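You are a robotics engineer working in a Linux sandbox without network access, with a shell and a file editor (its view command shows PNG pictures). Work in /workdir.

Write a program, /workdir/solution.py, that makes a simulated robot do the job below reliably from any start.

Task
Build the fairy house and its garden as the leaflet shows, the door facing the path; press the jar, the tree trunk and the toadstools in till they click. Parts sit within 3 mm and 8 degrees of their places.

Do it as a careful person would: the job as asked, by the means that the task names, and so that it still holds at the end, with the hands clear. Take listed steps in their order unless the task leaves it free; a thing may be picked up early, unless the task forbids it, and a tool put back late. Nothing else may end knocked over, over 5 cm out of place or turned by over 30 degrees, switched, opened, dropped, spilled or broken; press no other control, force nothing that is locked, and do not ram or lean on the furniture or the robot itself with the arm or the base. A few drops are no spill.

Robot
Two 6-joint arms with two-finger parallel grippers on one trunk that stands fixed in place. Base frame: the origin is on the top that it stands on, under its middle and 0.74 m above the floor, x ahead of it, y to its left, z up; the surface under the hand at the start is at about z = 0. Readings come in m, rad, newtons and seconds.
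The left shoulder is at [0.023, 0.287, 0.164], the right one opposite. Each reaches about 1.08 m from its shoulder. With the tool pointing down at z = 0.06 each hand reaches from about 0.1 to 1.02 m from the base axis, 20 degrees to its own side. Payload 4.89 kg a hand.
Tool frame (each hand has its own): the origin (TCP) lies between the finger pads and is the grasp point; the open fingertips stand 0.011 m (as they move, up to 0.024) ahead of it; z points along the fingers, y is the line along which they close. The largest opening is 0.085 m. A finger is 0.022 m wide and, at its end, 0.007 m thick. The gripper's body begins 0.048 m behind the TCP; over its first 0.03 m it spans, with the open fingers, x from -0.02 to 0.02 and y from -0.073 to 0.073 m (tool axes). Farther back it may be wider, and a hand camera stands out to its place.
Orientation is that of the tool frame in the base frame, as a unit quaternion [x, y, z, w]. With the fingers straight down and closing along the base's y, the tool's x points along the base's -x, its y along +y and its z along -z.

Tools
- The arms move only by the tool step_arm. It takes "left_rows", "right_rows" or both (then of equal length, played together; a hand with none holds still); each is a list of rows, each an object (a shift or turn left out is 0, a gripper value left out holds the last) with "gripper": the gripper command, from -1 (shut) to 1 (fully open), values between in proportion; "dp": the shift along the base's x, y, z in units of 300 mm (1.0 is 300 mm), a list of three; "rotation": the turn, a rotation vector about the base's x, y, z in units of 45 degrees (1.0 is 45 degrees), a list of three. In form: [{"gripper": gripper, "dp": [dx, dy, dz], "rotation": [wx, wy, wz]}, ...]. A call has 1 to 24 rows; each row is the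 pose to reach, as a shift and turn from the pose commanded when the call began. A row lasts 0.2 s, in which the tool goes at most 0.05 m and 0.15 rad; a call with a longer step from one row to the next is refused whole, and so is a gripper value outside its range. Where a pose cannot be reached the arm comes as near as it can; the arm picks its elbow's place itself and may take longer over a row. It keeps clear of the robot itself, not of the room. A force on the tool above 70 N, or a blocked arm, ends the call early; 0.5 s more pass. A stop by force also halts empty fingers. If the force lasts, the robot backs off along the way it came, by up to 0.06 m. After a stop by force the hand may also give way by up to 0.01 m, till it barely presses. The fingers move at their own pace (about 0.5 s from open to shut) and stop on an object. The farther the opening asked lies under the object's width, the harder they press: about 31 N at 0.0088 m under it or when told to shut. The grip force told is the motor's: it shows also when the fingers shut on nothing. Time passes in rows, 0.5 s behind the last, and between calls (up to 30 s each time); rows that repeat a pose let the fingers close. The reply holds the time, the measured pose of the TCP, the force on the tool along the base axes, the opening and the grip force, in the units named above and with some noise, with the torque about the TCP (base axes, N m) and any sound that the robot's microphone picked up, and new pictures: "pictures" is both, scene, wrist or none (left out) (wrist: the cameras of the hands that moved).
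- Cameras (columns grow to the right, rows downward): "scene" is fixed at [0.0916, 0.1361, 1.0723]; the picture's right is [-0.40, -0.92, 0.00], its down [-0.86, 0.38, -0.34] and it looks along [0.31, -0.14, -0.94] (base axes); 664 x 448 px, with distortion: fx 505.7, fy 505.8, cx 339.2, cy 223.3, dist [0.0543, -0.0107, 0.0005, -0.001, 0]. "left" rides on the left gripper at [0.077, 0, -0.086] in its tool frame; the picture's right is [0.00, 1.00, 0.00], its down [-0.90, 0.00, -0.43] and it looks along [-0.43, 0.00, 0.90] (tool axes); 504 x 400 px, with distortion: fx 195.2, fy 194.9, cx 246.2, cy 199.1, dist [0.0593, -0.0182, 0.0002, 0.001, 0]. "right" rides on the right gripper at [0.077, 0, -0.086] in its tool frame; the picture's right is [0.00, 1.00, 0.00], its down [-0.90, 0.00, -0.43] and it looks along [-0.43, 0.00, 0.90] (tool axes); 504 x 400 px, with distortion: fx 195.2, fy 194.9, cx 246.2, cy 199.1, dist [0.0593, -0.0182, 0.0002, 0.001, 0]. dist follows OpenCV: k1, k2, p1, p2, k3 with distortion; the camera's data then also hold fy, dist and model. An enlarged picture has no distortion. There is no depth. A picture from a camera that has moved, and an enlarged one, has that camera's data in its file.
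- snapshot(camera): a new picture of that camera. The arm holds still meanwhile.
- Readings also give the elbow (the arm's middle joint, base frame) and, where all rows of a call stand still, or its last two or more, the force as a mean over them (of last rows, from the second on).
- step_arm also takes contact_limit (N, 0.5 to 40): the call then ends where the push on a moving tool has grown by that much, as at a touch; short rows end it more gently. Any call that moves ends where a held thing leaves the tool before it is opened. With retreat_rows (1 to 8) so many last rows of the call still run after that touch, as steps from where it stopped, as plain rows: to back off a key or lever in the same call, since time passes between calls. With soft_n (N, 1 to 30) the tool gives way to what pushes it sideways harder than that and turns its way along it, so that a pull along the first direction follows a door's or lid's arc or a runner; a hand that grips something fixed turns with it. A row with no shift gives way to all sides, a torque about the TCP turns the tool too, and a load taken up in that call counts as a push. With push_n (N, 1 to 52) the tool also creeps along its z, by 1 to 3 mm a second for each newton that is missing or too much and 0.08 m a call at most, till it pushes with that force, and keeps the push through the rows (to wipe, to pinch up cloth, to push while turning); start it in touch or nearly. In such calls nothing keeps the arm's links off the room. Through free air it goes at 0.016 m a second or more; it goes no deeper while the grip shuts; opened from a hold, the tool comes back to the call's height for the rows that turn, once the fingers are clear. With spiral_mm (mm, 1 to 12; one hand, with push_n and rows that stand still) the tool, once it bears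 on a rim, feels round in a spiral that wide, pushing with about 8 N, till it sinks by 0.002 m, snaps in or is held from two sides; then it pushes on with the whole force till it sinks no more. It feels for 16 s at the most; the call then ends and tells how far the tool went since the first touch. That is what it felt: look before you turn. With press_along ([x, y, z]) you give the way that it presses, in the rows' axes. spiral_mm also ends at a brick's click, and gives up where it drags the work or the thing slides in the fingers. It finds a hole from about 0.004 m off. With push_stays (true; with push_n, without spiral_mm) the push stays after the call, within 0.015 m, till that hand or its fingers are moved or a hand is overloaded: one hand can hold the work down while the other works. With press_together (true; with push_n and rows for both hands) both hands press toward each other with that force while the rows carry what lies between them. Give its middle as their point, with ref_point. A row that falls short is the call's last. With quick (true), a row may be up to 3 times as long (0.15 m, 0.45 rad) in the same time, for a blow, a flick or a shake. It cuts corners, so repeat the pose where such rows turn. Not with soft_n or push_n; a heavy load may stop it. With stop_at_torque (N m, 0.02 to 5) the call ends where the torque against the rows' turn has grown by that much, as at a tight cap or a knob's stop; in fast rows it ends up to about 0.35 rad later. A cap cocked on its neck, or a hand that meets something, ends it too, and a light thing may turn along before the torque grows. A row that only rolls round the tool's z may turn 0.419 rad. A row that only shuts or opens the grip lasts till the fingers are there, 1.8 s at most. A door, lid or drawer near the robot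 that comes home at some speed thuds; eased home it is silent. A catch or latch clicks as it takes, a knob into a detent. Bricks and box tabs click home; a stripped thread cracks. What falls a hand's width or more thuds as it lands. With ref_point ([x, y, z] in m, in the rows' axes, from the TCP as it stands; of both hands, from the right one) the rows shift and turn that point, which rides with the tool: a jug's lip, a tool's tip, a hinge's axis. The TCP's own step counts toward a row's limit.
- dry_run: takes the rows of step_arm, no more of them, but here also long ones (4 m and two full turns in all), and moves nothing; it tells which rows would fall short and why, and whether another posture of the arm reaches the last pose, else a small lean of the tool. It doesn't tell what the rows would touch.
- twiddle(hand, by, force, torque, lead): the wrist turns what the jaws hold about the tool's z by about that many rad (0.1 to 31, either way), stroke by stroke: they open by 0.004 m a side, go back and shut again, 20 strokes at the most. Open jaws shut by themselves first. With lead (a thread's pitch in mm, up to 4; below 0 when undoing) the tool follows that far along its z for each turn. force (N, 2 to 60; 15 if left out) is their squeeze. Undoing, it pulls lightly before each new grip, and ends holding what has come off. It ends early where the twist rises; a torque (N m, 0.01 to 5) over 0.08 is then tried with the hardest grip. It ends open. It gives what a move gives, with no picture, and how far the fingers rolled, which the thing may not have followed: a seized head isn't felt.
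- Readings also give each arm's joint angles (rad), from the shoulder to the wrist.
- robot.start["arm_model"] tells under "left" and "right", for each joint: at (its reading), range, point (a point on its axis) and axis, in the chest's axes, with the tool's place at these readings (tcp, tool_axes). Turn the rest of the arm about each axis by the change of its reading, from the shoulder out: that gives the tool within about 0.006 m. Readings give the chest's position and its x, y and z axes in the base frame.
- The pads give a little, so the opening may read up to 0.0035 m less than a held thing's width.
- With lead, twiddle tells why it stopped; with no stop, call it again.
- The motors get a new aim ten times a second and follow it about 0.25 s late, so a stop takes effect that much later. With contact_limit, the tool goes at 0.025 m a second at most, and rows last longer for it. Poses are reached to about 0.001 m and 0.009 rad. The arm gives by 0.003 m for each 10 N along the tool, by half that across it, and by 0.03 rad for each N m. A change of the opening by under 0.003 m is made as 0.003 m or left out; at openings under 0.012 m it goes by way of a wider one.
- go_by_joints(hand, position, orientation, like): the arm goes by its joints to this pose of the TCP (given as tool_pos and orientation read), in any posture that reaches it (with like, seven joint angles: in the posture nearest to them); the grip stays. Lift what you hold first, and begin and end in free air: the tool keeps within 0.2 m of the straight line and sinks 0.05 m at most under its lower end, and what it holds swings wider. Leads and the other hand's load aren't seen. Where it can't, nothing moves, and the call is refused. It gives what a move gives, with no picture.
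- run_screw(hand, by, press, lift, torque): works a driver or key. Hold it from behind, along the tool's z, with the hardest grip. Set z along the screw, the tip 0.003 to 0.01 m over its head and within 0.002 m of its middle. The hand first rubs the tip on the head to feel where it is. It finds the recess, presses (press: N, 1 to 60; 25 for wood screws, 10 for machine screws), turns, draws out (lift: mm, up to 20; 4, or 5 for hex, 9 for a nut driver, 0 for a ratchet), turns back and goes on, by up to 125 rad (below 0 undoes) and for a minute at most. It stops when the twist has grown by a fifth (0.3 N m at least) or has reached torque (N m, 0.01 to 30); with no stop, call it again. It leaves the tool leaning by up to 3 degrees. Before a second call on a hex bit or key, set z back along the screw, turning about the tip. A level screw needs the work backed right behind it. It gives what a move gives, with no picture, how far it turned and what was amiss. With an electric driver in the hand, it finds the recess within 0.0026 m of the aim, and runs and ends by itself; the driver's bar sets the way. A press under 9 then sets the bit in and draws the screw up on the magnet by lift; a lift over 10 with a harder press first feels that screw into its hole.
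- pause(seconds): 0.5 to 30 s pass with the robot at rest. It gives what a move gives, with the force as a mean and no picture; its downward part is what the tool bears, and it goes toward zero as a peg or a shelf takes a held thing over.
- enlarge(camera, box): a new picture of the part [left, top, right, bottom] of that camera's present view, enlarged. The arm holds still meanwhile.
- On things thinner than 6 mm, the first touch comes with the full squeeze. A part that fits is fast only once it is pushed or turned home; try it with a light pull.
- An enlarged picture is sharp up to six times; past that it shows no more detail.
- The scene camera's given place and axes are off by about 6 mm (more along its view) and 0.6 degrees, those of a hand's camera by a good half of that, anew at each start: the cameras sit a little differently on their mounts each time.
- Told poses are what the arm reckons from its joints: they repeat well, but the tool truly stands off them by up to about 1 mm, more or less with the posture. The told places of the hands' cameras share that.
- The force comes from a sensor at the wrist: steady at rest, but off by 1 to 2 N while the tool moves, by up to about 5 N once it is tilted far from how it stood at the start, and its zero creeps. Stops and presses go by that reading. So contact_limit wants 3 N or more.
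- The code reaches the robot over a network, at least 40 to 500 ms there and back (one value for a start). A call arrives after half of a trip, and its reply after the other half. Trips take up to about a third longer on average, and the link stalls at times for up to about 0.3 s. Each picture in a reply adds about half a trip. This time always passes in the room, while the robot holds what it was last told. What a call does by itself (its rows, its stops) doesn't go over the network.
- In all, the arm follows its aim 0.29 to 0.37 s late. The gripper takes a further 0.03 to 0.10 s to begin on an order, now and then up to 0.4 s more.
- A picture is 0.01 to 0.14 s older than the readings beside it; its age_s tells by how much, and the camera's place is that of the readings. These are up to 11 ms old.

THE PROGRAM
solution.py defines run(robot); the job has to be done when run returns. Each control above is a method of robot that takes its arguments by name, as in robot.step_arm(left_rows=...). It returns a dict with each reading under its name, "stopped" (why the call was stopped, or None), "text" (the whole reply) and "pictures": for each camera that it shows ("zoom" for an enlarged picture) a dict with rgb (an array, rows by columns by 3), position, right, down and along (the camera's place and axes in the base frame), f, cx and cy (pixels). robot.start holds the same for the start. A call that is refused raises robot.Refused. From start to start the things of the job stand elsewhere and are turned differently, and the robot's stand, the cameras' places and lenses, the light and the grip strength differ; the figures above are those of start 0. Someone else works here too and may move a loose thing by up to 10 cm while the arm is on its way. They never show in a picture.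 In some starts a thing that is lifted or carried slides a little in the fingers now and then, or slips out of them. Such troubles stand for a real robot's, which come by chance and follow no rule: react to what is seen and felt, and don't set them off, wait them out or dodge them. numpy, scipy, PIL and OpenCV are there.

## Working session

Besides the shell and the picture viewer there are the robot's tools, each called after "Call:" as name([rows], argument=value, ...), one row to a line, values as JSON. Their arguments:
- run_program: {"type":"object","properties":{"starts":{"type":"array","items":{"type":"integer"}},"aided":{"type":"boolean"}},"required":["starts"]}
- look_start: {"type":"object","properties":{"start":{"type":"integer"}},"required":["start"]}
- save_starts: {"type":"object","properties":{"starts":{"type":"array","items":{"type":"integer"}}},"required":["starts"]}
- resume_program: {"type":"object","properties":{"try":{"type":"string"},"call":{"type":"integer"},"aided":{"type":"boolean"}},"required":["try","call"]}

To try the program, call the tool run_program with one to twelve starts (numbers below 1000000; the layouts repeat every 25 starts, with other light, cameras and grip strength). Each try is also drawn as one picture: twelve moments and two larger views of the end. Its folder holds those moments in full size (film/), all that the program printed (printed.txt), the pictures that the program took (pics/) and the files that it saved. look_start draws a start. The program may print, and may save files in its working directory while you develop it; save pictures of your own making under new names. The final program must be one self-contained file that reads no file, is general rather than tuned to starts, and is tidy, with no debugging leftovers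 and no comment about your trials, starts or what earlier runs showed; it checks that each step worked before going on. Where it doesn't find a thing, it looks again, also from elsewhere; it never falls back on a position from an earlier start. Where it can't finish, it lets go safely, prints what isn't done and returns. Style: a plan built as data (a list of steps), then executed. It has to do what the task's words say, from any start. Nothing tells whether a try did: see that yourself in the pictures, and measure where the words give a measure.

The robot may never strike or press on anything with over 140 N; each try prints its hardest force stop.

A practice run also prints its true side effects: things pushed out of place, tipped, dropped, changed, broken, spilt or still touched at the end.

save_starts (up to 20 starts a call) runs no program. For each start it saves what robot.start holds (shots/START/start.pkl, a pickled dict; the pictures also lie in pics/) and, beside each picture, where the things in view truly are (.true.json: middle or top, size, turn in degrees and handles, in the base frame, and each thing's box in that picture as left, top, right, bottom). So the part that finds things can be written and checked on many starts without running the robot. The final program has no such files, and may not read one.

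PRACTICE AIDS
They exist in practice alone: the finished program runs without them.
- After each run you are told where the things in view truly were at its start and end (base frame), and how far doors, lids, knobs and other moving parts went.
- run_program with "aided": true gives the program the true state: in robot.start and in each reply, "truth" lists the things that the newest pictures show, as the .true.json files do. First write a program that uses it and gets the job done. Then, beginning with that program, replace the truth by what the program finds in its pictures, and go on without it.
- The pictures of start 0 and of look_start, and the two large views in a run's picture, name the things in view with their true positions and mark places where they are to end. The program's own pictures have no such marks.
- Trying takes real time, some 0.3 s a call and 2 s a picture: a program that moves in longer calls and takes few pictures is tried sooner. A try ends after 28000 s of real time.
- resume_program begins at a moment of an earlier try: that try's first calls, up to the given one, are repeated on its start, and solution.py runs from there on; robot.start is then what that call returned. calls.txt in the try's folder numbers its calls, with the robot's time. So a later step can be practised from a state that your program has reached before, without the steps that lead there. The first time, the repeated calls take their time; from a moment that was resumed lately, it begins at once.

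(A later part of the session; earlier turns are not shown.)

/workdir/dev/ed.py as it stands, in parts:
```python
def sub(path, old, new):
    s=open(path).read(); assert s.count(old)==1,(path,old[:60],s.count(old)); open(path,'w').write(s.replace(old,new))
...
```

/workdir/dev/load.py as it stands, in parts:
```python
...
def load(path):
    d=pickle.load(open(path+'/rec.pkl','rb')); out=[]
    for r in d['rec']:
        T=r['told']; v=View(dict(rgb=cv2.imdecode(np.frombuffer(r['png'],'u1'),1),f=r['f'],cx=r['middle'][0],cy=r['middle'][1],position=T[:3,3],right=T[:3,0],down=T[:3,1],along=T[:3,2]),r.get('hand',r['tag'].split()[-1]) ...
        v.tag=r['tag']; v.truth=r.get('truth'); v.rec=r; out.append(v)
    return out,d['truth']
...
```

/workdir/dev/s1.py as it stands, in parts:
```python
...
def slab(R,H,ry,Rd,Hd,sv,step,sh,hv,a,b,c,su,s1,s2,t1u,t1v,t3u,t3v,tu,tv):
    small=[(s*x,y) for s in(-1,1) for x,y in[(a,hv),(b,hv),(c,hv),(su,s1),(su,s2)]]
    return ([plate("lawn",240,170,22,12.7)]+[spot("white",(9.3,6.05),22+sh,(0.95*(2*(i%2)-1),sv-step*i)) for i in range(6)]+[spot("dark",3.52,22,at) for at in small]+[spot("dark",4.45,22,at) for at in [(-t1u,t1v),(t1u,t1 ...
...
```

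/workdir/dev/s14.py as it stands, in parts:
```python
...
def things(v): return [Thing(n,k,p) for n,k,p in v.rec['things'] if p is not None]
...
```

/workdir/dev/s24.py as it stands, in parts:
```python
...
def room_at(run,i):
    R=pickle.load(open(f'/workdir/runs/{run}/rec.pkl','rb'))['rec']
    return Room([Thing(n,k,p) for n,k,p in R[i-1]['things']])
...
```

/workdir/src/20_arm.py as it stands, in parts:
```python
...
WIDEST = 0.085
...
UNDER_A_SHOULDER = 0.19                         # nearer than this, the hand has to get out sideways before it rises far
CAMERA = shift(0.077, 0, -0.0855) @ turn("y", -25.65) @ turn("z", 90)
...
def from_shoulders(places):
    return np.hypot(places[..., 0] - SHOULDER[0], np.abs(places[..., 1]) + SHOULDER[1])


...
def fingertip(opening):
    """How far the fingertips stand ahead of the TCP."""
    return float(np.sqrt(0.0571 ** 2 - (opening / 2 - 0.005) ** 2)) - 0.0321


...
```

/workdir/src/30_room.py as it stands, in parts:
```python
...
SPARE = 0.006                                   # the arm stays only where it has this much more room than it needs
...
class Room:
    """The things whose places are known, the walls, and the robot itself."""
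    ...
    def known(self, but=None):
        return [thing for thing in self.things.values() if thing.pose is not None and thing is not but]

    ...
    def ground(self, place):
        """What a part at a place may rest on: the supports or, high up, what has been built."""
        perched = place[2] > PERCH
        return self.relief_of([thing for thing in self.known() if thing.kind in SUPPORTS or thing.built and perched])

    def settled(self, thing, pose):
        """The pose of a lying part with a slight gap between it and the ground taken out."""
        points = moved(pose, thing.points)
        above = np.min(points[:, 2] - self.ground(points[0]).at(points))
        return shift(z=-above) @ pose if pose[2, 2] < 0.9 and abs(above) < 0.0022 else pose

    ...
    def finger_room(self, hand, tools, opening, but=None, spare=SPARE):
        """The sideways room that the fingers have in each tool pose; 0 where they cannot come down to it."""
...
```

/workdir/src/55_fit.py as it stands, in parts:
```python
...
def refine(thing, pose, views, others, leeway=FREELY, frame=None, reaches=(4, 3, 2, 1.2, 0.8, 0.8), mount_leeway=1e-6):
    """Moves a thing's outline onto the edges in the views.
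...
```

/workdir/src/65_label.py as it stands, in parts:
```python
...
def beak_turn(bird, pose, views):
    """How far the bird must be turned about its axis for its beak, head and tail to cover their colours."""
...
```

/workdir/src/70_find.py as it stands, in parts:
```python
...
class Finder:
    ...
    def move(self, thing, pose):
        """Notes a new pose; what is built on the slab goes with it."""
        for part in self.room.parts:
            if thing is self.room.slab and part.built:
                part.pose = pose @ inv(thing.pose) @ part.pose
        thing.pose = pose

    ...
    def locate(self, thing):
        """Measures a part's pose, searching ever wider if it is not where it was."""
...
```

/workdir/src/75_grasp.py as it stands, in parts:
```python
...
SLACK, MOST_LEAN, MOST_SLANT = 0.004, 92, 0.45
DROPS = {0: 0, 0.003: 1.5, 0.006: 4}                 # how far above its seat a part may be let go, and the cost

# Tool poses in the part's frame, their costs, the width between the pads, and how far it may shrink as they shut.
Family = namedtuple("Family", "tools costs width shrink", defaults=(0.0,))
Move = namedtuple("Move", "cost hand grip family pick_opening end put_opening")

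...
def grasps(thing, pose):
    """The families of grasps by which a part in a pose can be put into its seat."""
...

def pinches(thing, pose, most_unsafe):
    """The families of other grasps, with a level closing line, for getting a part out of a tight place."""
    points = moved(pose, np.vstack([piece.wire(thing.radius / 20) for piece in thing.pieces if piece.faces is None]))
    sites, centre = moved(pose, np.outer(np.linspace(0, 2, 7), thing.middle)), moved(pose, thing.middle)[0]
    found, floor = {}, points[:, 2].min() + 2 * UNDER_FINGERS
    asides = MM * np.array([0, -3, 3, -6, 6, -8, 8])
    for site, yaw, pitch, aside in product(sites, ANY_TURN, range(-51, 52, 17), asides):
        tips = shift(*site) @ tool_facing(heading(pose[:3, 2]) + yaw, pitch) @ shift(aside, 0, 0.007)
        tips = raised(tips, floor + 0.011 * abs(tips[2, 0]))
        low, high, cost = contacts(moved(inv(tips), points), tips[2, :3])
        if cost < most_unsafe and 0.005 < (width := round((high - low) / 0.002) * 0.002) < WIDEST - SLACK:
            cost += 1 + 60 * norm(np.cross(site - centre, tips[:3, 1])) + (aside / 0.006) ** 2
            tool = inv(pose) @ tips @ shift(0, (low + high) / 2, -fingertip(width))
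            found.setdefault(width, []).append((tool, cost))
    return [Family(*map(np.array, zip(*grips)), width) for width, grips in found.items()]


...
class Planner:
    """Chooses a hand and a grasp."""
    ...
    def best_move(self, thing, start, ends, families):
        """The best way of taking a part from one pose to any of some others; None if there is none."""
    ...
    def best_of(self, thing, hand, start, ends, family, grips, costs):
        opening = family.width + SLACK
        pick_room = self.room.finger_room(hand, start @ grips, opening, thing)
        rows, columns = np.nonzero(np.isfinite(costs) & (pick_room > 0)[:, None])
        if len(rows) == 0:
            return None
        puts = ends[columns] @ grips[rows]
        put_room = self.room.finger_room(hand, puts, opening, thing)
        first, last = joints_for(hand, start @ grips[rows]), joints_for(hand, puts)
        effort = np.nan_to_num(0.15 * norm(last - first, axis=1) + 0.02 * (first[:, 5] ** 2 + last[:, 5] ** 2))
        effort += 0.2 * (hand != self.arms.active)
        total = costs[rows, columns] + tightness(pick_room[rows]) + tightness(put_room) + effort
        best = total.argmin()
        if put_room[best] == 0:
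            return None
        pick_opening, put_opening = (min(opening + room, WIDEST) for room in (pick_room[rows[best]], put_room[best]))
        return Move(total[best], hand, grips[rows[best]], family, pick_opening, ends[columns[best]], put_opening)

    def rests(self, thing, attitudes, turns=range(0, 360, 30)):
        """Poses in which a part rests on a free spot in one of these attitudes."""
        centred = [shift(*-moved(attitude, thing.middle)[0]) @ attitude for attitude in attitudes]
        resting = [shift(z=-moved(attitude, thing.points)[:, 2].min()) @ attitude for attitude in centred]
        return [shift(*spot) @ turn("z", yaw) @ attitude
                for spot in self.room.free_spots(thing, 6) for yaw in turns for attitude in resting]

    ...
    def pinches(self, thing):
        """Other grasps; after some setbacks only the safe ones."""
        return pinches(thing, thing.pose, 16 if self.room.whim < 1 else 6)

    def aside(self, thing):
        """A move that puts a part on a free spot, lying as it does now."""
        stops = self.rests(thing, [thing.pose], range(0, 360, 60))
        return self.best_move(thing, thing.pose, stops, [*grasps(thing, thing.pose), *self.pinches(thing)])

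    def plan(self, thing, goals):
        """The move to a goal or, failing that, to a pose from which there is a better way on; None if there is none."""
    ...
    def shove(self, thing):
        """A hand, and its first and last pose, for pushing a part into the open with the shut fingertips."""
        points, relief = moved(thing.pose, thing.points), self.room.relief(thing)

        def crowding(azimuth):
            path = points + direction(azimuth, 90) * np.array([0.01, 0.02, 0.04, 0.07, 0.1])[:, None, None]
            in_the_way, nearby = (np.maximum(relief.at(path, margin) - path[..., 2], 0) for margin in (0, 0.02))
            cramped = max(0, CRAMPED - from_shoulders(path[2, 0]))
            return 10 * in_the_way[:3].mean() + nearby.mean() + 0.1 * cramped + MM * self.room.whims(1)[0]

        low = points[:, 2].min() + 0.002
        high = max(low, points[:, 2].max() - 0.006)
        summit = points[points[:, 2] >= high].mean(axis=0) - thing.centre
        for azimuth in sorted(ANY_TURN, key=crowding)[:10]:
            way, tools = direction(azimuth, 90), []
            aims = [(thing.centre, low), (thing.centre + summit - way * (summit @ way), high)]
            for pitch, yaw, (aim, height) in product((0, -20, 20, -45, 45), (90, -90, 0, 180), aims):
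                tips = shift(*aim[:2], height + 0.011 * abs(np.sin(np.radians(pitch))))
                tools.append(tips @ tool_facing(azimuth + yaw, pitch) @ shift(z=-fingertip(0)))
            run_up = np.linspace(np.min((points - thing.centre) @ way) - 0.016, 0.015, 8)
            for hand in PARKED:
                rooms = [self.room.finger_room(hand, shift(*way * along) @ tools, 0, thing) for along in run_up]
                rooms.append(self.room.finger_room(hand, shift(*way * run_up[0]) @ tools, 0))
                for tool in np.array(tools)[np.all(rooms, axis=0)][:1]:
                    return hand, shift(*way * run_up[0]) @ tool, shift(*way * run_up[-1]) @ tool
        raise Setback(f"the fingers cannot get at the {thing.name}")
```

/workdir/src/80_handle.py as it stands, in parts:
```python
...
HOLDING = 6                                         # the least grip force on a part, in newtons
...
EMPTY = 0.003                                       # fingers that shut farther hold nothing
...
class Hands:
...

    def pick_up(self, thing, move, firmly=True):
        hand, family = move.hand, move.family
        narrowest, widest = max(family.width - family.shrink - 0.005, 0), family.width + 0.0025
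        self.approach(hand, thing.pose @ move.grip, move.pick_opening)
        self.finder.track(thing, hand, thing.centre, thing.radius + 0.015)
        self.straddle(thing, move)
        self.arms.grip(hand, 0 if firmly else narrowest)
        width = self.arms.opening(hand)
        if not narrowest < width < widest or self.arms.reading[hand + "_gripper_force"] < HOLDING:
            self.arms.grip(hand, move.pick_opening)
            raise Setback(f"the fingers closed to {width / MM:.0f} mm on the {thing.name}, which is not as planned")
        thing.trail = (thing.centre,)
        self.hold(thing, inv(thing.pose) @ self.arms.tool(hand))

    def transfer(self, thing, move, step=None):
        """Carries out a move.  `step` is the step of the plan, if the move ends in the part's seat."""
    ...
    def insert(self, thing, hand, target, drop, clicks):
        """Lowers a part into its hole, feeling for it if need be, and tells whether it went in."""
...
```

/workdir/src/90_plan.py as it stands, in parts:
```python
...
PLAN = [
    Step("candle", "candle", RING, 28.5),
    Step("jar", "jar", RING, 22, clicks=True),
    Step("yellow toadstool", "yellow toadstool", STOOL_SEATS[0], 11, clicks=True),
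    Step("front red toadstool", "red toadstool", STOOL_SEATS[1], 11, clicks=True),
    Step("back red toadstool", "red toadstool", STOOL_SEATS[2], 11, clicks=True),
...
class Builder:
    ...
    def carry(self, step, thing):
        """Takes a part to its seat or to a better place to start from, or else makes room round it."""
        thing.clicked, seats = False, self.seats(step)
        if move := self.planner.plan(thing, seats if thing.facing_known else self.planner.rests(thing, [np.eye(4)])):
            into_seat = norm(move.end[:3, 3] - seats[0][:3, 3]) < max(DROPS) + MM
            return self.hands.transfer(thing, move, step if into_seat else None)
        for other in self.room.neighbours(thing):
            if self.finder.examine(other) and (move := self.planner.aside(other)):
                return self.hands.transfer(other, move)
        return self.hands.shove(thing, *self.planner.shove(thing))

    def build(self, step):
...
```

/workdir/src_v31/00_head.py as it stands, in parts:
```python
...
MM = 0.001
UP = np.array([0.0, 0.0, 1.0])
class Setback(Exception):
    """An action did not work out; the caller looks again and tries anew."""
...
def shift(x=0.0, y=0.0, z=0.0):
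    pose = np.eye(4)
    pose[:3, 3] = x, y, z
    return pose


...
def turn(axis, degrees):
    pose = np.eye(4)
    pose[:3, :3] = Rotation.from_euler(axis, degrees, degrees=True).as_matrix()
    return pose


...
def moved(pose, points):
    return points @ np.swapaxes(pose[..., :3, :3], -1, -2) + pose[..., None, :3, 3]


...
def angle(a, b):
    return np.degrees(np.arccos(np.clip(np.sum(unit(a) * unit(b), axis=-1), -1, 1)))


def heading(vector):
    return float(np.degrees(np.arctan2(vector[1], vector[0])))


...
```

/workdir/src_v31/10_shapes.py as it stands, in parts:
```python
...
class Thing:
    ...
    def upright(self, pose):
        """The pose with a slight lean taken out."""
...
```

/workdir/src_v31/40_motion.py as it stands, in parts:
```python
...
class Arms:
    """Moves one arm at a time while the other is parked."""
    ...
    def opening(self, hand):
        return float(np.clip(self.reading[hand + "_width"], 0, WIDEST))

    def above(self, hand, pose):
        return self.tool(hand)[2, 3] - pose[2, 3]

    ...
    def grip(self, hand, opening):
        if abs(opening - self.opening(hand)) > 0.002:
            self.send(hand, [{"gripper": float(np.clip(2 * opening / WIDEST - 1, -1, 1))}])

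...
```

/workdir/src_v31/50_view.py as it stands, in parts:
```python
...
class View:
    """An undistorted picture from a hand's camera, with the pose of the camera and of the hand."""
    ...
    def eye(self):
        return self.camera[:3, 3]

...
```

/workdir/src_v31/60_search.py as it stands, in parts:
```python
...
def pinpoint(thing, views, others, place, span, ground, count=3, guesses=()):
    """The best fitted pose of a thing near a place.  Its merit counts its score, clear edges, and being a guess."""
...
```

```bash
cd /workdir/dev; cat > s74.py <<'EOF'
from s64 import *
import glob,json,solution as S
D='/workdir/runs/038_start152/'
files=sorted(glob.glob(D+'pics/*_zoom.png')); calls=[int(l.split()[0]) for l in open(D+'calls.txt') if 'enlarge' in l]; F=dict(zip(calls,files))
def view(c):
    j=json.load(open(F[c][:-3]+'json')); j['rgb']=cv2.imread(F[c])[...,::-1]
    v=View(j,'left',np.eye(4),np.eye(4),WIDEST); v.tool=v.told@inv(CAMERA); return v
def state(cs,place):
    room=room_at('037_start127',81); th=room.things['bird']; V=[view(c) for c in cs]; others=room.known(th)
    m=pinpoint(th,V,others,np.array(place),0.02,room.ground(np.array(place))); pose=m.pose
    pose = refine(th, pose @ turn("z", beak_turn(th, pose, V)), V, others).pose
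    pose = pose @ turn("z", beak_turn(th, pose, V)); th.pose=room.settled(th,th.upright(pose)); return room,th
if __name__=='__main__':
  out=[]
  for cs,place in (((339,341),(.184,.451,.008)),((367,369),(.175,.45,.008)),((396,398),(.162,.449,.008))):
    room,th=state(cs,place); out.append(th.pose)
    print(cs,(th.centre*1000).round(1),'tilt %.0f dir %.0f'%(angle(th.pose[:3,2],UP),heading(th.pose[:3,2])),'from shoulder',from_shoulders(th.centre).round(3))
    arms=Arms(Rb,room); pl=Planner(arms); arms.active='left'
    step=[s for s in PLAN if s.name==th.name][0]
    goals=[room.slab.pose @ shift(*np.r_[step.at, step.height] * MM)]
    for spare in (0.006,0.003,0.0):
        Room.finger_room.__defaults__=(None,spare)
        m=pl.plan(th,goals)
        if m:
            T=th.pose@m.grip; print('  spare',spare,m.hand,'cost %.1f w %.1f open %.0f'%(m.cost,m.family.width*1000,m.pick_opening*1000),'lean %.0f toward %.0f'%(angle(T[:3,2],-UP),heading(-T[:3,2])),'closing %.0f'%heading(T[:3,1]),'tips in part',(moved(m.grip,np.array([0,0,fingertip(m.family.width)]))[0]*1000).round(1),m.end[:3,3].round(3))
        else: print('  spare',spare,'none')
        if m: break
  pickle.dump(out,open('b152.pkl','wb'))
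EOF
OPENBLAS_NUM_THREADS=1 timeout 550 python3 s74.py
```

```text
(339, 341) [182.1 451.4  13.2] tilt 106 dir 16 from shoulder 0.126
  spare 0.006 left cost 5.7 w 22.0 open 36 lean 34 toward 1 closing -89 tips in part [ 0.9  4.6 14.4] [0.364 0.211 0.031]
(367, 369) [168.9 448.1  14.4] tilt 108 dir 21 from shoulder 0.112
  spare 0.006 left cost 13.5 w 14.0 open 28 lean 51 toward 6 closing 96 tips in part [-2.6 -3.9 24.3] [0.225 0.189 0.032]
(396, 398) [160.5 450.1  13.6] tilt 109 dir 19 from shoulder 0.105
  spare 0.006 none
  spare 0.003 left cost 15.1 w 12.0 open 26 lean 51 toward 4 closing 94 tips in part [-1.5 -4.3 25.6] [0.225 0.189 0.033]
```

```bash
cd /workdir; rm -rf src_v38; cp -r src src_v38; python3 - <<'EOF'
import sys; sys.path.insert(0,'dev')
from ed import *
sub('src/75_grasp.py','''# Tool poses in the part's frame, their costs, the width between the pads, and how far it may shrink as they shut.
Family = namedtuple("Family", "tools costs width shrink", defaults=(0.0,))
''','''# Tool poses in the part's frame, their costs, the width between the pads, how far it may shrink as they shut,
# and the room that the arm must have to spare.
Family = namedtuple("Family", "tools costs width shrink spare", defaults=(0.0, SPARE))
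''')
sub('src/75_grasp.py','''self.room.finger_room(hand, start @ grips, opening, thing)''','''self.room.finger_room(hand, start @ grips, opening, thing, family.spare)''')
sub('src/75_grasp.py','''def pinches(thing, pose, most_unsafe):''','''def pinches(thing, pose, most_unsafe=16):''')
sub('src/75_grasp.py','''        return pinches(thing, thing.pose, 16 if self.room.whim < 1 else 6)
''','''        return pinches(thing, thing.pose) if self.room.whim < 1 else pinches(thing, thing.pose, 6)
''')
sub('src/75_grasp.py','''    def aside(self, thing):
        """A move that puts a part on a free spot, lying as it does now."""
        stops = self.rests(thing, [thing.pose], range(0, 360, 60))
        return self.best_move(thing, thing.pose, stops, [*grasps(thing, thing.pose), *self.pinches(thing)])
''','''    def aside(self, thing, families=None):
        """A move that puts a part on a free spot, lying as it does now."""
        stops = self.rests(thing, [thing.pose], range(0, 360, 60))
        return self.best_move(thing, thing.pose, stops, families or [*grasps(thing, thing.pose), *self.pinches(thing)])

    def last_resort(self, thing):
        """A move aside by any grasp, for which the arm has hardly any room to spare."""
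        families = [*grasps(thing, thing.pose), *pinches(thing, thing.pose)]
        return self.aside(thing, [family._replace(spare=SPARE / 3) for family in families])
''')
sub('src/75_grasp.py','''for pushing a part into the open with the shut fingertips."""''','''for pushing a part into the open with the shut fingertips; or None."""''')
sub('src/75_grasp.py','''        raise Setback(f"the fingers cannot get at the {thing.name}")
''','''        return None
''')
sub('src/90_plan.py','''        return self.hands.shove(thing, *self.planner.shove(thing))
''','''        if push := self.planner.shove(thing):
            return self.hands.shove(thing, *push)
        if move := self.planner.last_resort(thing):
            return self.hands.transfer(thing, move)
        raise Setback(f"the fingers cannot get at the {thing.name}")
''')
sub('src/80_handle.py','''    def pick_up(self, thing, move, firmly=True):
        hand, family = move.hand, move.family
''','''    def pick_up(self, thing, move, firmly=True):
        """Takes hold of a part.  Under a shoulder, where it could roll out of reach, any hold will do to move it."""
        hand, family = move.hand, move.family
''')
sub('src/80_handle.py','''        width = self.arms.opening(hand)
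        if not narrowest < width < widest or self.arms.reading[hand + "_gripper_force"] < HOLDING:
''','''        if not firmly and from_shoulders(thing.centre) < UNDER_A_SHOULDER:
            narrowest, widest = EMPTY, min(move.pick_opening, move.put_opening) - 0.003
            if self.arms.squeeze(hand) < HOLDING:
                self.arms.grip(hand, 0)
        width = self.arms.opening(hand)
        if not narrowest < width < widest or self.arms.squeeze(hand) < HOLDING:
''')
sub('src/40_motion.py','''    def above(self, hand, pose):
''','''    def squeeze(self, hand):
        return self.reading[hand + "_gripper_force"]

    def above(self, hand, pose):
''')
EOF
awk 'length>120 {print FILENAME": "FNR}' src/*.py; cat dev/rec.py
```

```text
# ---- dev only: recording
import sys, pickle, time, traceback
REC=[]; PR=[]; XY=[]; STATE={'robot':None,'tag':'','truth':None,'b':None}
def log(*a):
    b=STATE['b']; print('%6.1f'%b.arms.reading['t'],*a,file=LOG,flush=True)
def V6(T): return np.r_[T[:3,3]*1000,np.degrees(cv2.Rodrigues(T[:3,:3])[0][:,0])].round(1).tolist()
def desc(th,pose=None):
    pose=th.pose if pose is None else pose
    if pose is None: return 'None'
    return '%s tilt %.0f dir %.0f yaw %.0f'%((moved(pose,th.middle)[0]*1000).round(1).tolist(),angle(pose[:3,2],UP),heading(pose[:3,2]),heading(pose[:3,0]))
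KINDS={'garden slab':'slab','small electric candle':'candle','spotted roof':'roof','chimney pot':'pot','tree crown':'crown','little bird':'bird','picket fence':'fence','garden arch':'arch','cottage jar':'jar','tree trunk':'trunk','toadstool':'red toadstool'}
def truth_things(truth):
    out=[]
    for t in truth:
        if t['name'] in KINDS:
            th=Thing(KINDS[t['name']],KINDS[t['name']]); R=turn('z',float(t['yaw']))@turn('x',float(t['tilt'])); th.pose=shift(*t['centre'])@R@shift(*-th.middle); out.append(th)
    return out
def vs_truth(th,pose=None):
    pose=th.pose if pose is None else pose
    if pose is None or not STATE['truth']: return ''
    c=moved(pose,th.middle)[0]; L=[t for t in STATE['truth'] if KINDS.get(t['name'],'').split()[-1:]==th.kind.split()[-1:]]
    if not L: return '| not in truth'
    t=min(L,key=lambda t:norm(c-t['centre'])); return '| err %s true tilt %s yaw %s'%(((c-t['centre'])*1000).round(1).tolist(),t['tilt'],t['yaw'])
class Spy:
    def __init__(s,r): s.r=r; s.start=r.start; s.Refused=r.Refused; s.n=0
    def enlarge(s,**k):
        s.n+=1; o=s.r.enlarge(**k); STATE['truth']=o.get('truth'); return o
    def step_arm(s,**k):
        if STATE['b'].arms.reading['t']>2300: raise TimeoutError
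        s.n+=1; o=s.r.step_arm(**k); h='left' if 'left_rows' in k else 'right'
        extra=[l[:110] for l in o.get('text','').split('\n') if l.startswith(('heard','the ')) ]
        if STATE['tag'].startswith('press '): PR.append('%.1f/%s%s'%(o[h+'_tool_pos'][2]*1000,','.join('%.0f'%x for x in np.array(o[h+'_force'])-STATE['b'].arms.idle_force),' SNAP' if extra else '')); XY.append(o[h+'_tool_pos'][:2])
        if o['stopped'] or extra and not STATE['tag'].startswith('press ') or 'push_n' in k: print('%6.1f'%o['t'],'   #%d'%s.n,{a:b for a,b in k.items() if 'rows' not in a and a!='press_along'},np.round(np.array(o[h+'_tool_pos'])*1000,1).tolist(),o[h+'_force'],o[h+'_width'],(o['stopped'] or '').replace('the force on the tool changed by as much as was asked','touch')[7:100],extra,file=LOG,flush=True)
        return o
def wrap(cls,name,before=None,after=None):
    f=getattr(cls,name)
    def g(self,*a,**k):
        old=STATE['tag']; STATE['tag']=name+' '+(a[0].name if a and hasattr(a[0],'name') else '') if name not in('shoot','lower','grip') else old
        if before: before(self,*a,**k)
        try: r=f(self,*a,**k)
        except Setback as e: log('  !',name,e); raise
        finally: STATE['tag']=old
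        if after: after(self,r,*a,**k)
        return r
    setattr(cls,name,g)
def _shot(self,v,*a,**k):
    REC.append(dict(tag=STATE['tag'],hand=v.hand,png=cv2.imencode('.png',v.rgb)[1].tobytes(),f=v.focal,middle=v.middle,told=v.told,camera=v.camera,tool=v.tool,opening=v.opening,truth=STATE['truth'],t=self.arms.reading['t'],n=self.robot.n,things=[(t.name,t.kind,None if t.pose is None else t.pose.copy()) for t in self.room.things.values()]))
wrap(Eyes,'shoot',after=_shot)
LAST={}
_pin,_ref=pinpoint,refine
def pinpoint(*a,**k):
    m=_pin(*a,**k); LAST['score']=m.score
    if STATE['tag'].startswith(('search','find_support')): log('    hunch',a[0].kind,'%.2f'%m.score,desc(a[0],m.pose) if m.pose is not None else None)
    return m
def refine(*a,**k):
    f=_ref(*a,**k); LAST['support']=f.support; LAST['sups']=(LAST.get('sups',[])+[f.support])[-5:]; LAST['fit']=f; LAST['from']=a[1]; return f
wrap(Finder,'examine',after=lambda s,r,th:log('examine',th.name,'pic',len(REC),'%.2f'%LAST['score'],desc(th),th.facing_known,vs_truth(th)))
wrap(Finder,'track',after=lambda s,r,th,*a:log('track',th.name,'pic',len(REC),'sup %.2f'%LAST['support'],'moved',((th.centre-moved(LAST['from'],th.middle)[0])*1000).round(1).tolist(),vs_truth(th)))
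wrap(Finder,'in_hand',after=lambda s,r,th,h,g,ro:log('in_hand',th.name,'pic',len(REC),'sup %.2f'%(LAST['support'] if ro else max(LAST['sups'])),'foot moved',((s.arms.tool(h)@inv(r)-s.arms.tool(h)@inv(g))[:3,3]*1000).round(1).tolist(),'rot %.0f'%norm(V6(inv(r)@g)[3:]),'belief',vs_truth(th,s.arms.tool(h)@inv(g)).split('true')[0],'seen',vs_truth(th,s.arms.tool(h)@inv(r))))
wrap(Finder,'calibrate',after=lambda s,r,h:log('calibrate',h,len(r),'sup %.2f'%LAST['support'],V6(s.eyes.mounts[h]),desc(s.room.slab),vs_truth(s.room.slab)))
for _n in('search','find_support','find_slab','look_round','search_everywhere'): wrap(Finder,_n)
wrap(Finder,'check_slab',after=lambda s,r:log('check_slab','sup %.2f'%LAST['support'],desc(s.room.slab),vs_truth(s.room.slab)))
wrap(Finder,'map_the_table',after=lambda s,r:[log('mapped',t.name,desc(t)) for t in s.room.things.values()])
def _plan(name):
    return lambda s,th,m,*a:log(name,th.name,'#%d'%s.arms.robot.n,m.hand,'cost %.1f'%m.cost,'w %.0f'%(m.family.width*1000),'open %.0f/%.0f'%(m.pick_opening*1000,m.put_opening*1000),'lean %.0f/%.0f'%tuple(angle((p@m.grip)[:3,2],-UP) for p in(th.pose,m.end)),'to',desc(th,m.end),'SEAT' if a and a[0] else '')
wrap(Hands,'transfer',before=_plan('PLAN')); wrap(Hands,'adjust',before=_plan('ADJUST'))
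_rc=Builder.recover
def _recover(self,step):
    if sys.exc_info()[0] is not Setback: log(traceback.format_exc())
    _rc(self,step)
Builder.recover=_recover
wrap(Arms,'lower',after=lambda s,r,h,p:log('  lower short %.1f'%(r*1000)))
wrap(Hands,'pick_up',after=lambda s,r,th,m,**k:log('  holding %.1f %.0f N'%(s.arms.opening(m.hand)*1000,s.arms.reading[m.hand+'_gripper_force'])))
wrap(Arms,'press',before=lambda s,h,f,t:(PR.clear(),XY.clear(),XY.append(s.tool(h)[:2,3]),PR.append('%.1f'%(s.tool(h)[2,3]*1000))),after=lambda s,r,h,f,t:log('  press',f,'%.1f:'%(t*1000),' '.join(PR),'drift',((np.array(XY[-1])-XY[0])*1000).round(1).tolist()))
wrap(Hands,'shove',before=lambda s,th,h,a,b:log('SHOVE',th.name,h,V6(a),V6(b)[:3]))
wrap(Hands,'press_home',before=lambda s,th:log('PRESS',th.name))
wrap(Builder,'build',after=lambda s,r,st:log('BUILT',st.name,(s.misfit(st)[1]*1000).round(1).tolist(),'%.1f'%s.misfit(st)[2],'cpu %.0f'%time.process_time()))
wrap(Builder,'inspect',after=lambda s,r:log('inspect',[x.name for x in r]))
_init=Builder.__init__
def _i(self,robot): _init(self,robot); STATE['b']=self
Builder.__init__=_i
_run=run
def run(robot):
    global LOG
    LOG=open('log.txt','w')
    try: _run(Spy(robot))
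    except Exception: traceback.print_exc(); print(traceback.format_exc(),file=LOG)
    finally: LOG.close(); pickle.dump(dict(rec=REC,truth=robot.start.get('truth')),open('rec.pkl','wb')); print(len(REC),'pictures, t',STATE['b'].arms.reading['t'],'cpu %.0f'%time.process_time())
```

```bash
cd /workdir; python3 - <<'EOF'
import sys; sys.path.insert(0,'dev')
from ed import *
sub('src/75_grasp.py','most_unsafe=16):','most_unsafe):')
sub('src/75_grasp.py','''pinches(thing, thing.pose) if self.room.whim < 1 else pinches(thing, thing.pose, 6)''','''pinches(thing, thing.pose, RISKY if self.room.whim < 1 else SAFE)''')
sub('src/75_grasp.py','''*pinches(thing, thing.pose)]''','''*pinches(thing, thing.pose, RISKY)]''')
sub('src/75_grasp.py','''DROPS = {''','''SAFE, RISKY = 6, 16                                  # how unsafe a pinch may be
DROPS = {''')
EOF
cat > dev/birdonly.py <<'EOF'

_adv=Builder.advance
def _advance(self,step,strictness):
    th=self.room.things[step.name]
    self.finder.locate(th)
    if from_shoulders(th.centre)>0.24: th.built=True; return True
    self.carry(step,th); return False
Builder.advance=_advance
_build=Builder.build
Builder.build=lambda self,s: _build(self,s) if s.name=='bird' else None
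Builder.mend=lambda self,s: None
Builder.inspect=lambda self: []
EOF
./build.sh dev/birdonly.py dev/rec.py
```

```text
2203 solution.py
```

Call:
run_program(starts=[152,177,202,227,252,277,302,327], aided=true)

```text
start 152: the program ran to its end; ended at 204 s after 75 calls; force stops 0; side effects: none; picture: runs/039_start152/film.png
truly, at the start (base frame, m): garden slab middle [0.345, 0.0, 0.016], turned -90.0 degrees; small electric candle middle [0.266, 0.201, 0.037], turned 90.0 degrees; spotted roof middle [0.377, 0.312, 0.043], turned 90.0 degrees; chimney pot middle [0.22, 0.26, 0.022], turned 90.0 degrees; tree crown middle [0.265, 0.323, 0.037], turned 90.0 degrees; little bird middle [0.184, 0.451, 0.008], turned -130.0 degrees; picket fence middle [0.225, -0.218, 0.029], turned -90.0 degrees; picket fence middle [0.225, -0.312, 0.029], turned -90.0 degrees; picket fence middle [0.28, -0.218, 0.029], turned -90.0 degrees; picket fence middle [0.28, -0.312, 0.029], turned -90.0 degrees; garden arch middle [0.4, -0.265, 0.042], turned -90.0 degrees; cottage jar middle [0.458, 0.117, 0.039], turned -76.0 degrees; tree trunk middle [0.33, 0.195, 0.043], turned 90.0 degrees; toadstool middle [0.34, -0.203, 0.028], turned 90.0 degrees; toadstool middle [0.4, -0.144, 0.01], turned 132.0 degrees; toadstool middle [0.323, -0.405, 0.01], turned -144.0 degrees
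truly, at the end (base frame, m): garden slab middle [0.345, 0.0, 0.016], turned -90.0 degrees; small electric candle middle [0.266, 0.201, 0.037], turned 90.0 degrees; spotted roof middle [0.377, 0.312, 0.043], turned 90.0 degrees; chimney pot middle [0.22, 0.26, 0.022], turned 90.0 degrees; tree crown middle [0.265, 0.323, 0.037], turned 90.0 degrees; little bird middle [0.281, 0.082, 0.031], turned -19.0 degrees; picket fence middle [0.225, -0.218, 0.029], turned -90.0 degrees; picket fence middle [0.225, -0.312, 0.029], turned -90.0 degrees; picket fence middle [0.28, -0.218, 0.029], turned -90.0 degrees; picket fence middle [0.28, -0.312, 0.029], turned -90.0 degrees; garden arch middle [0.4, -0.265, 0.042], turned -90.0 degrees; cottage jar middle [0.458, 0.117, 0.039], turned -76.0 degrees; tree trunk middle [0.33, 0.195, 0.043], turned 90.0 degrees; toadstool middle [0.34, -0.203, 0.028], turned 90.0 degrees; toadstool middle [0.4, -0.144, 0.01], turned 132.0 degrees; toadstool middle [0.323, -0.405, 0.01], turned -144.0 degrees
The fairy house and its garden are built.
23 pictures, t 204.3 cpu 87

start 177: the program ran to its end; ended at 200 s after 74 calls; force stops 0; side effects: none; picture: runs/039_start177/film.png
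truly, at the start (base frame, m): garden slab middle [0.345, 0.0, 0.016], turned -90.0 degrees; small electric candle middle [0.266, 0.201, 0.037], turned 90.0 degrees; spotted roof middle [0.377, 0.312, 0.043], turned 90.0 degrees; chimney pot middle [0.22, 0.26, 0.022], turned 90.0 degrees; tree crown middle [0.265, 0.323, 0.037], turned 90.0 degrees; little bird middle [0.184, 0.451, 0.008], turned -130.0 degrees; picket fence middle [0.225, -0.218, 0.029], turned -90.0 degrees; picket fence middle [0.225, -0.312, 0.029], turned -90.0 degrees; picket fence middle [0.28, -0.218, 0.029], turned -90.0 degrees; picket fence middle [0.28, -0.312, 0.029], turned -90.0 degrees; garden arch middle [0.4, -0.265, 0.042], turned -90.0 degrees; cottage jar middle [0.458, 0.117, 0.039], turned -76.0 degrees; tree trunk middle [0.33, 0.195, 0.043], turned 90.0 degrees; toadstool middle [0.34, -0.203, 0.028], turned 90.0 degrees; toadstool middle [0.4, -0.144, 0.01], turned 132.0 degrees; toadstool middle [0.323, -0.405, 0.01], turned -144.0 degrees
truly, at the end (base frame, m): garden slab middle [0.345, 0.0, 0.016], turned -90.0 degrees; small electric candle middle [0.266, 0.201, 0.037], turned 90.0 degrees; spotted roof middle [0.377, 0.312, 0.043], turned 90.0 degrees; chimney pot middle [0.22, 0.26, 0.022], turned 90.0 degrees; tree crown middle [0.265, 0.323, 0.037], turned 90.0 degrees; little bird middle [0.285, 0.075, 0.03], turned 110.0 degrees; picket fence middle [0.225, -0.218, 0.029], turned -90.0 degrees; picket fence middle [0.225, -0.312, 0.029], turned -90.0 degrees; picket fence middle [0.28, -0.218, 0.029], turned -90.0 degrees; picket fence middle [0.28, -0.312, 0.029], turned -90.0 degrees; garden arch middle [0.4, -0.265, 0.042], turned -90.0 degrees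; cottage jar middle [0.458, 0.117, 0.039], turned -76.0 degrees; tree trunk middle [0.33, 0.195, 0.043], turned 90.0 degrees; toadstool middle [0.34, -0.203, 0.028], turned 90.0 degrees; toadstool middle [0.4, -0.144, 0.01], turned 132.0 degrees; toadstool middle [0.323, -0.405, 0.01], turned -144.0 degrees
The fairy house and its garden are built.
23 pictures, t 200.3 cpu 95

start 202: the program ran to its end; ended at 192 s after 74 calls; force stops 0; side effects: none; picture: runs/039_start202/film.png
truly, at the start (base frame, m): garden slab middle [0.345, 0.0, 0.016], turned -90.0 degrees; small electric candle middle [0.266, 0.201, 0.037], turned 90.0 degrees; spotted roof middle [0.377, 0.312, 0.043], turned 90.0 degrees; chimney pot middle [0.22, 0.26, 0.022], turned 90.0 degrees; tree crown middle [0.265, 0.323, 0.037], turned 90.0 degrees; little bird middle [0.184, 0.451, 0.008], turned -130.0 degrees; picket fence middle [0.225, -0.218, 0.029], turned -90.0 degrees; picket fence middle [0.225, -0.312, 0.029], turned -90.0 degrees; picket fence middle [0.28, -0.218, 0.029], turned -90.0 degrees; picket fence middle [0.28, -0.312, 0.029], turned -90.0 degrees; garden arch middle [0.4, -0.265, 0.042], turned -90.0 degrees; cottage jar middle [0.458, 0.117, 0.039], turned -76.0 degrees; tree trunk middle [0.33, 0.195, 0.043], turned 90.0 degrees; toadstool middle [0.34, -0.203, 0.028], turned 90.0 degrees; toadstool middle [0.4, -0.144, 0.01], turned 132.0 degrees; toadstool middle [0.323, -0.405, 0.01], turned -144.0 degrees
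truly, at the end (base frame, m): garden slab middle [0.345, 0.0, 0.016], turned -90.0 degrees; small electric candle middle [0.266, 0.201, 0.037], turned 90.0 degrees; spotted roof middle [0.377, 0.312, 0.043], turned 90.0 degrees; tree crown middle [0.265, 0.323, 0.037], turned 90.0 degrees; little bird middle [0.347, 0.089, 0.03], turned 118.0 degrees; picket fence middle [0.225, -0.218, 0.029], turned -90.0 degrees; picket fence middle [0.225, -0.312, 0.029], turned -90.0 degrees; picket fence middle [0.28, -0.218, 0.029], turned -90.0 degrees; picket fence middle [0.28, -0.312, 0.029], turned -90.0 degrees; garden arch middle [0.4, -0.265, 0.042], turned -90.0 degrees; cottage jar middle [0.458, 0.117, 0.039], turned -76.0 degrees; tree trunk middle [0.33, 0.195, 0.043], turned 90.0 degrees; toadstool middle [0.34, -0.203, 0.028], turned 90.0 degrees; toadstool middle [0.4, -0.144, 0.01], turned 132.0 degrees; toadstool middle [0.323, -0.405, 0.01], turned -144.0 degrees; yellow t-shirt middle [0.533, 0.57, 0.032], its own corners (two of the hem, then the upper outer ends) [[0.454, 0.565, 0.001], [0.526, 0.573, 0.001], [0.582, 0.471, 0.001], [0.478, 0.647, 0.001]], the middle of its top edge [0.617, 0.546, 0.005], 21% lying open
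The fairy house and its garden are built.
23 pictures, t 192.4 cpu 88

start 227: the program ran to its end; ended at 201 s after 74 calls; force stops 0; side effects: none; picture: runs/039_start227/film.png
truly, at the start (base frame, m): garden slab middle [0.345, 0.0, 0.016], turned -90.0 degrees; small electric candle middle [0.266, 0.201, 0.037], turned 90.0 degrees; spotted roof middle [0.377, 0.312, 0.043], turned 90.0 degrees; chimney pot middle [0.22, 0.26, 0.022], turned 90.0 degrees; tree crown middle [0.265, 0.323, 0.037], turned 90.0 degrees; little bird middle [0.184, 0.451, 0.008], turned -130.0 degrees; picket fence middle [0.225, -0.218, 0.029], turned -90.0 degrees; picket fence middle [0.225, -0.312, 0.029], turned -90.0 degrees; picket fence middle [0.28, -0.218, 0.029], turned -90.0 degrees; picket fence middle [0.28, -0.312, 0.029], turned -90.0 degrees; garden arch middle [0.4, -0.265, 0.042], turned -90.0 degrees; cottage jar middle [0.458, 0.117, 0.039], turned -76.0 degrees; tree trunk middle [0.33, 0.195, 0.043], turned 90.0 degrees; toadstool middle [0.34, -0.203, 0.028], turned 90.0 degrees; toadstool middle [0.4, -0.144, 0.01], turned 132.0 degrees; toadstool middle [0.323, -0.405, 0.01], turned -144.0 degrees
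truly, at the end (base frame, m): garden slab middle [0.345, 0.0, 0.016], turned -90.0 degrees; small electric candle middle [0.266, 0.201, 0.037], turned 90.0 degrees; spotted roof middle [0.377, 0.312, 0.043], turned 90.0 degrees; chimney pot middle [0.22, 0.26, 0.022], turned 90.0 degrees; tree crown middle [0.265, 0.323, 0.037], turned 90.0 degrees; little bird middle [0.285, 0.075, 0.03], turned 110.0 degrees; picket fence middle [0.225, -0.218, 0.029], turned -90.0 degrees; picket fence middle [0.225, -0.312, 0.029], turned -90.0 degrees; picket fence middle [0.28, -0.218, 0.029], turned -90.0 degrees; picket fence middle [0.28, -0.312, 0.029], turned -90.0 degrees; garden arch middle [0.4, -0.265, 0.042], turned -90.0 degrees; cottage jar middle [0.458, 0.117, 0.039], turned -76.0 degrees; tree trunk middle [0.33, 0.195, 0.043], turned 90.0 degrees; toadstool middle [0.34, -0.203, 0.028], turned 90.0 degrees; toadstool middle [0.4, -0.144, 0.01], turned 132.0 degrees; toadstool middle [0.323, -0.405, 0.01], turned -144.0 degrees
The fairy house and its garden are built.
23 pictures, t 200.5 cpu 95

start 252: the program ran to its end; ended at 248 s after 106 calls; force stops 0; side effects: none; picture: runs/039_start252/film.png
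truly, at the start (base frame, m): garden slab middle [0.345, 0.0, 0.016], turned -90.0 degrees; small electric candle middle [0.266, 0.201, 0.037], turned 90.0 degrees; spotted roof middle [0.377, 0.312, 0.043], turned 90.0 degrees; chimney pot middle [0.22, 0.26, 0.022], turned 90.0 degrees; tree crown middle [0.265, 0.323, 0.037], turned 90.0 degrees; little bird middle [0.184, 0.451, 0.008], turned -130.0 degrees; picket fence middle [0.225, -0.218, 0.029], turned -90.0 degrees; picket fence middle [0.225, -0.312, 0.029], turned -90.0 degrees; picket fence middle [0.28, -0.218, 0.029], turned -90.0 degrees; picket fence middle [0.28, -0.312, 0.029], turned -90.0 degrees; garden arch middle [0.4, -0.265, 0.042], turned -90.0 degrees; cottage jar middle [0.458, 0.117, 0.039], turned -76.0 degrees; tree trunk middle [0.33, 0.195, 0.043], turned 90.0 degrees; toadstool middle [0.34, -0.203, 0.028], turned 90.0 degrees; toadstool middle [0.4, -0.144, 0.01], turned 132.0 degrees; toadstool middle [0.323, -0.405, 0.01], turned -144.0 degrees
truly, at the end (base frame, m): garden slab middle [0.345, 0.0, 0.016], turned -90.0 degrees; small electric candle middle [0.266, 0.201, 0.037], turned 90.0 degrees; spotted roof middle [0.377, 0.312, 0.043], turned 90.0 degrees; chimney pot middle [0.22, 0.26, 0.022], turned 90.0 degrees; tree crown middle [0.265, 0.323, 0.037], turned 90.0 degrees; little bird middle [0.283, 0.075, 0.031], turned 28.0 degrees; picket fence middle [0.225, -0.218, 0.029], turned -90.0 degrees; picket fence middle [0.225, -0.312, 0.029], turned -90.0 degrees; picket fence middle [0.28, -0.218, 0.029], turned -90.0 degrees; picket fence middle [0.28, -0.312, 0.029], turned -90.0 degrees; garden arch middle [0.4, -0.265, 0.042], turned -90.0 degrees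; cottage jar middle [0.458, 0.117, 0.039], turned -76.0 degrees; tree trunk middle [0.33, 0.195, 0.043], turned 90.0 degrees; toadstool middle [0.34, -0.203, 0.028], turned 90.0 degrees; toadstool middle [0.4, -0.144, 0.01], turned 132.0 degrees; toadstool middle [0.323, -0.405, 0.01], turned -144.0 degrees
The fairy house and its garden are built.
36 pictures, t 247.7 cpu 112

start 277: the program ran to its end; ended at 198 s after 74 calls; force stops 0; side effects: none; picture: runs/039_start277/film.png
truly, at the start (base frame, m): garden slab middle [0.345, 0.0, 0.016], turned -90.0 degrees; small electric candle middle [0.266, 0.201, 0.037], turned 90.0 degrees; spotted roof middle [0.377, 0.312, 0.043], turned 90.0 degrees; chimney pot middle [0.22, 0.26, 0.022], turned 90.0 degrees; tree crown middle [0.265, 0.323, 0.037], turned 90.0 degrees; picket fence middle [0.225, -0.218, 0.029], turned -90.0 degrees; picket fence middle [0.225, -0.312, 0.029], turned -90.0 degrees; picket fence middle [0.28, -0.218, 0.029], turned -90.0 degrees; picket fence middle [0.28, -0.312, 0.029], turned -90.0 degrees; garden arch middle [0.4, -0.265, 0.042], turned -90.0 degrees; cottage jar middle [0.458, 0.117, 0.039], turned -76.0 degrees; tree trunk middle [0.33, 0.195, 0.043], turned 90.0 degrees; toadstool middle [0.34, -0.203, 0.028], turned 90.0 degrees; toadstool middle [0.4, -0.144, 0.01], turned 132.0 degrees; toadstool middle [0.323, -0.405, 0.01], turned -144.0 degrees; fairy house leaflet middle [0.602, 0.036, 0.133], turned -94.0 degrees
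truly, at the end (base frame, m): garden slab middle [0.345, 0.0, 0.016], turned -90.0 degrees; small electric candle middle [0.266, 0.201, 0.037], turned 90.0 degrees; spotted roof middle [0.377, 0.312, 0.043], turned 90.0 degrees; chimney pot middle [0.22, 0.26, 0.022], turned 90.0 degrees; tree crown middle [0.265, 0.323, 0.037], turned 90.0 degrees; little bird middle [0.287, 0.073, 0.03], turned 117.0 degrees; picket fence middle [0.225, -0.218, 0.029], turned -90.0 degrees; picket fence middle [0.225, -0.312, 0.029], turned -90.0 degrees; picket fence middle [0.28, -0.218, 0.029], turned -90.0 degrees; picket fence middle [0.28, -0.312, 0.029], turned -90.0 degrees; garden arch middle [0.4, -0.265, 0.042], turned -90.0 degrees; cottage jar middle [0.458, 0.117, 0.039], turned -76.0 degrees; tree trunk middle [0.33, 0.195, 0.043], turned 90.0 degrees; toadstool middle [0.34, -0.203, 0.028], turned 90.0 degrees; toadstool middle [0.4, -0.144, 0.01], turned 132.0 degrees; toadstool middle [0.323, -0.405, 0.01], turned -144.0 degrees
The fairy house and its garden are built.
23 pictures, t 198.3 cpu 96

start 302: the program ran to its end; ended at 204 s after 74 calls; force stops 0; side effects: none; picture: runs/039_start302/film.png
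truly, at the start (base frame, m): garden slab middle [0.345, 0.0, 0.016], turned -90.0 degrees; small electric candle middle [0.266, 0.201, 0.037], turned 90.0 degrees; spotted roof middle [0.377, 0.312, 0.043], turned 90.0 degrees; chimney pot middle [0.22, 0.26, 0.022], turned 90.0 degrees; tree crown middle [0.265, 0.323, 0.037], turned 90.0 degrees; little bird middle [0.184, 0.451, 0.008], turned -130.0 degrees; picket fence middle [0.225, -0.218, 0.029], turned -90.0 degrees; picket fence middle [0.225, -0.312, 0.029], turned -90.0 degrees; picket fence middle [0.28, -0.218, 0.029], turned -90.0 degrees; picket fence middle [0.28, -0.312, 0.029], turned -90.0 degrees; garden arch middle [0.4, -0.265, 0.042], turned -90.0 degrees; cottage jar middle [0.458, 0.117, 0.039], turned -76.0 degrees; tree trunk middle [0.33, 0.195, 0.043], turned 90.0 degrees; toadstool middle [0.34, -0.203, 0.028], turned 90.0 degrees; toadstool middle [0.4, -0.144, 0.01], turned 132.0 degrees; toadstool middle [0.323, -0.405, 0.01], turned -144.0 degrees
truly, at the end (base frame, m): garden slab middle [0.345, 0.0, 0.016], turned -90.0 degrees; small electric candle middle [0.266, 0.201, 0.037], turned 90.0 degrees; spotted roof middle [0.377, 0.312, 0.043], turned 90.0 degrees; chimney pot middle [0.22, 0.26, 0.022], turned 90.0 degrees; tree crown middle [0.265, 0.323, 0.037], turned 90.0 degrees; little bird middle [0.283, 0.075, 0.031], turned 31.0 degrees; picket fence middle [0.225, -0.218, 0.029], turned -90.0 degrees; picket fence middle [0.225, -0.312, 0.029], turned -90.0 degrees; picket fence middle [0.28, -0.218, 0.029], turned -90.0 degrees; picket fence middle [0.28, -0.312, 0.029], turned -90.0 degrees; garden arch middle [0.4, -0.265, 0.042], turned -90.0 degrees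; cottage jar middle [0.458, 0.117, 0.039], turned -76.0 degrees; tree trunk middle [0.33, 0.195, 0.043], turned 90.0 degrees; toadstool middle [0.34, -0.203, 0.028], turned 90.0 degrees; toadstool middle [0.4, -0.144, 0.01], turned 132.0 degrees; toadstool middle [0.323, -0.405, 0.01], turned -144.0 degrees
The fairy house and its garden are built.
23 pictures, t 204.2 cpu 95

start 327: the program ran to its end; ended at 197 s after 74 calls; force stops 0; side effects: none; picture: runs/039_start327/film.png
truly, at the start (base frame, m): garden slab middle [0.345, 0.0, 0.016], turned -90.0 degrees; small electric candle middle [0.266, 0.201, 0.037], turned 90.0 degrees; spotted roof middle [0.377, 0.312, 0.043], turned 90.0 degrees; chimney pot middle [0.22, 0.26, 0.022], turned 90.0 degrees; tree crown middle [0.265, 0.323, 0.037], turned 90.0 degrees; little bird middle [0.184, 0.451, 0.008], turned -130.0 degrees; picket fence middle [0.225, -0.218, 0.029], turned -90.0 degrees; picket fence middle [0.225, -0.312, 0.029], turned -90.0 degrees; picket fence middle [0.28, -0.218, 0.029], turned -90.0 degrees; picket fence middle [0.28, -0.312, 0.029], turned -90.0 degrees; garden arch middle [0.4, -0.265, 0.042], turned -90.0 degrees; cottage jar middle [0.458, 0.117, 0.039], turned -76.0 degrees; tree trunk middle [0.33, 0.195, 0.043], turned 90.0 degrees; toadstool middle [0.34, -0.203, 0.028], turned 90.0 degrees; toadstool middle [0.4, -0.144, 0.01], turned 132.0 degrees; toadstool middle [0.323, -0.405, 0.01], turned -144.0 degrees
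truly, at the end (base frame, m): garden slab middle [0.345, 0.0, 0.016], turned -90.0 degrees; small electric candle middle [0.266, 0.201, 0.037], turned 90.0 degrees; spotted roof middle [0.377, 0.312, 0.043], turned 90.0 degrees; tree crown middle [0.265, 0.323, 0.037], turned 90.0 degrees; little bird middle [0.286, 0.074, 0.03], turned 110.0 degrees; picket fence middle [0.225, -0.218, 0.029], turned -90.0 degrees; picket fence middle [0.225, -0.312, 0.029], turned -90.0 degrees; picket fence middle [0.28, -0.218, 0.029], turned -90.0 degrees; picket fence middle [0.28, -0.312, 0.029], turned -90.0 degrees; garden arch middle [0.4, -0.265, 0.042], turned -90.0 degrees; cottage jar middle [0.458, 0.117, 0.039], turned -76.0 degrees; tree trunk middle [0.33, 0.195, 0.043], turned 90.0 degrees; toadstool middle [0.34, -0.203, 0.028], turned 90.0 degrees; toadstool middle [0.4, -0.144, 0.01], turned 132.0 degrees; toadstool middle [0.323, -0.405, 0.01], turned -144.0 degrees; yellow t-shirt middle [0.533, 0.57, 0.032], its own corners (two of the hem, then the upper outer ends) [[0.454, 0.565, 0.001], [0.526, 0.573, 0.001], [0.582, 0.471, 0.001], [0.478, 0.647, 0.001]], the middle of its top edge [0.617, 0.546, 0.005], 21% lying open
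The fairy house and its garden are built.
23 pictures, t 196.7 cpu 87
```

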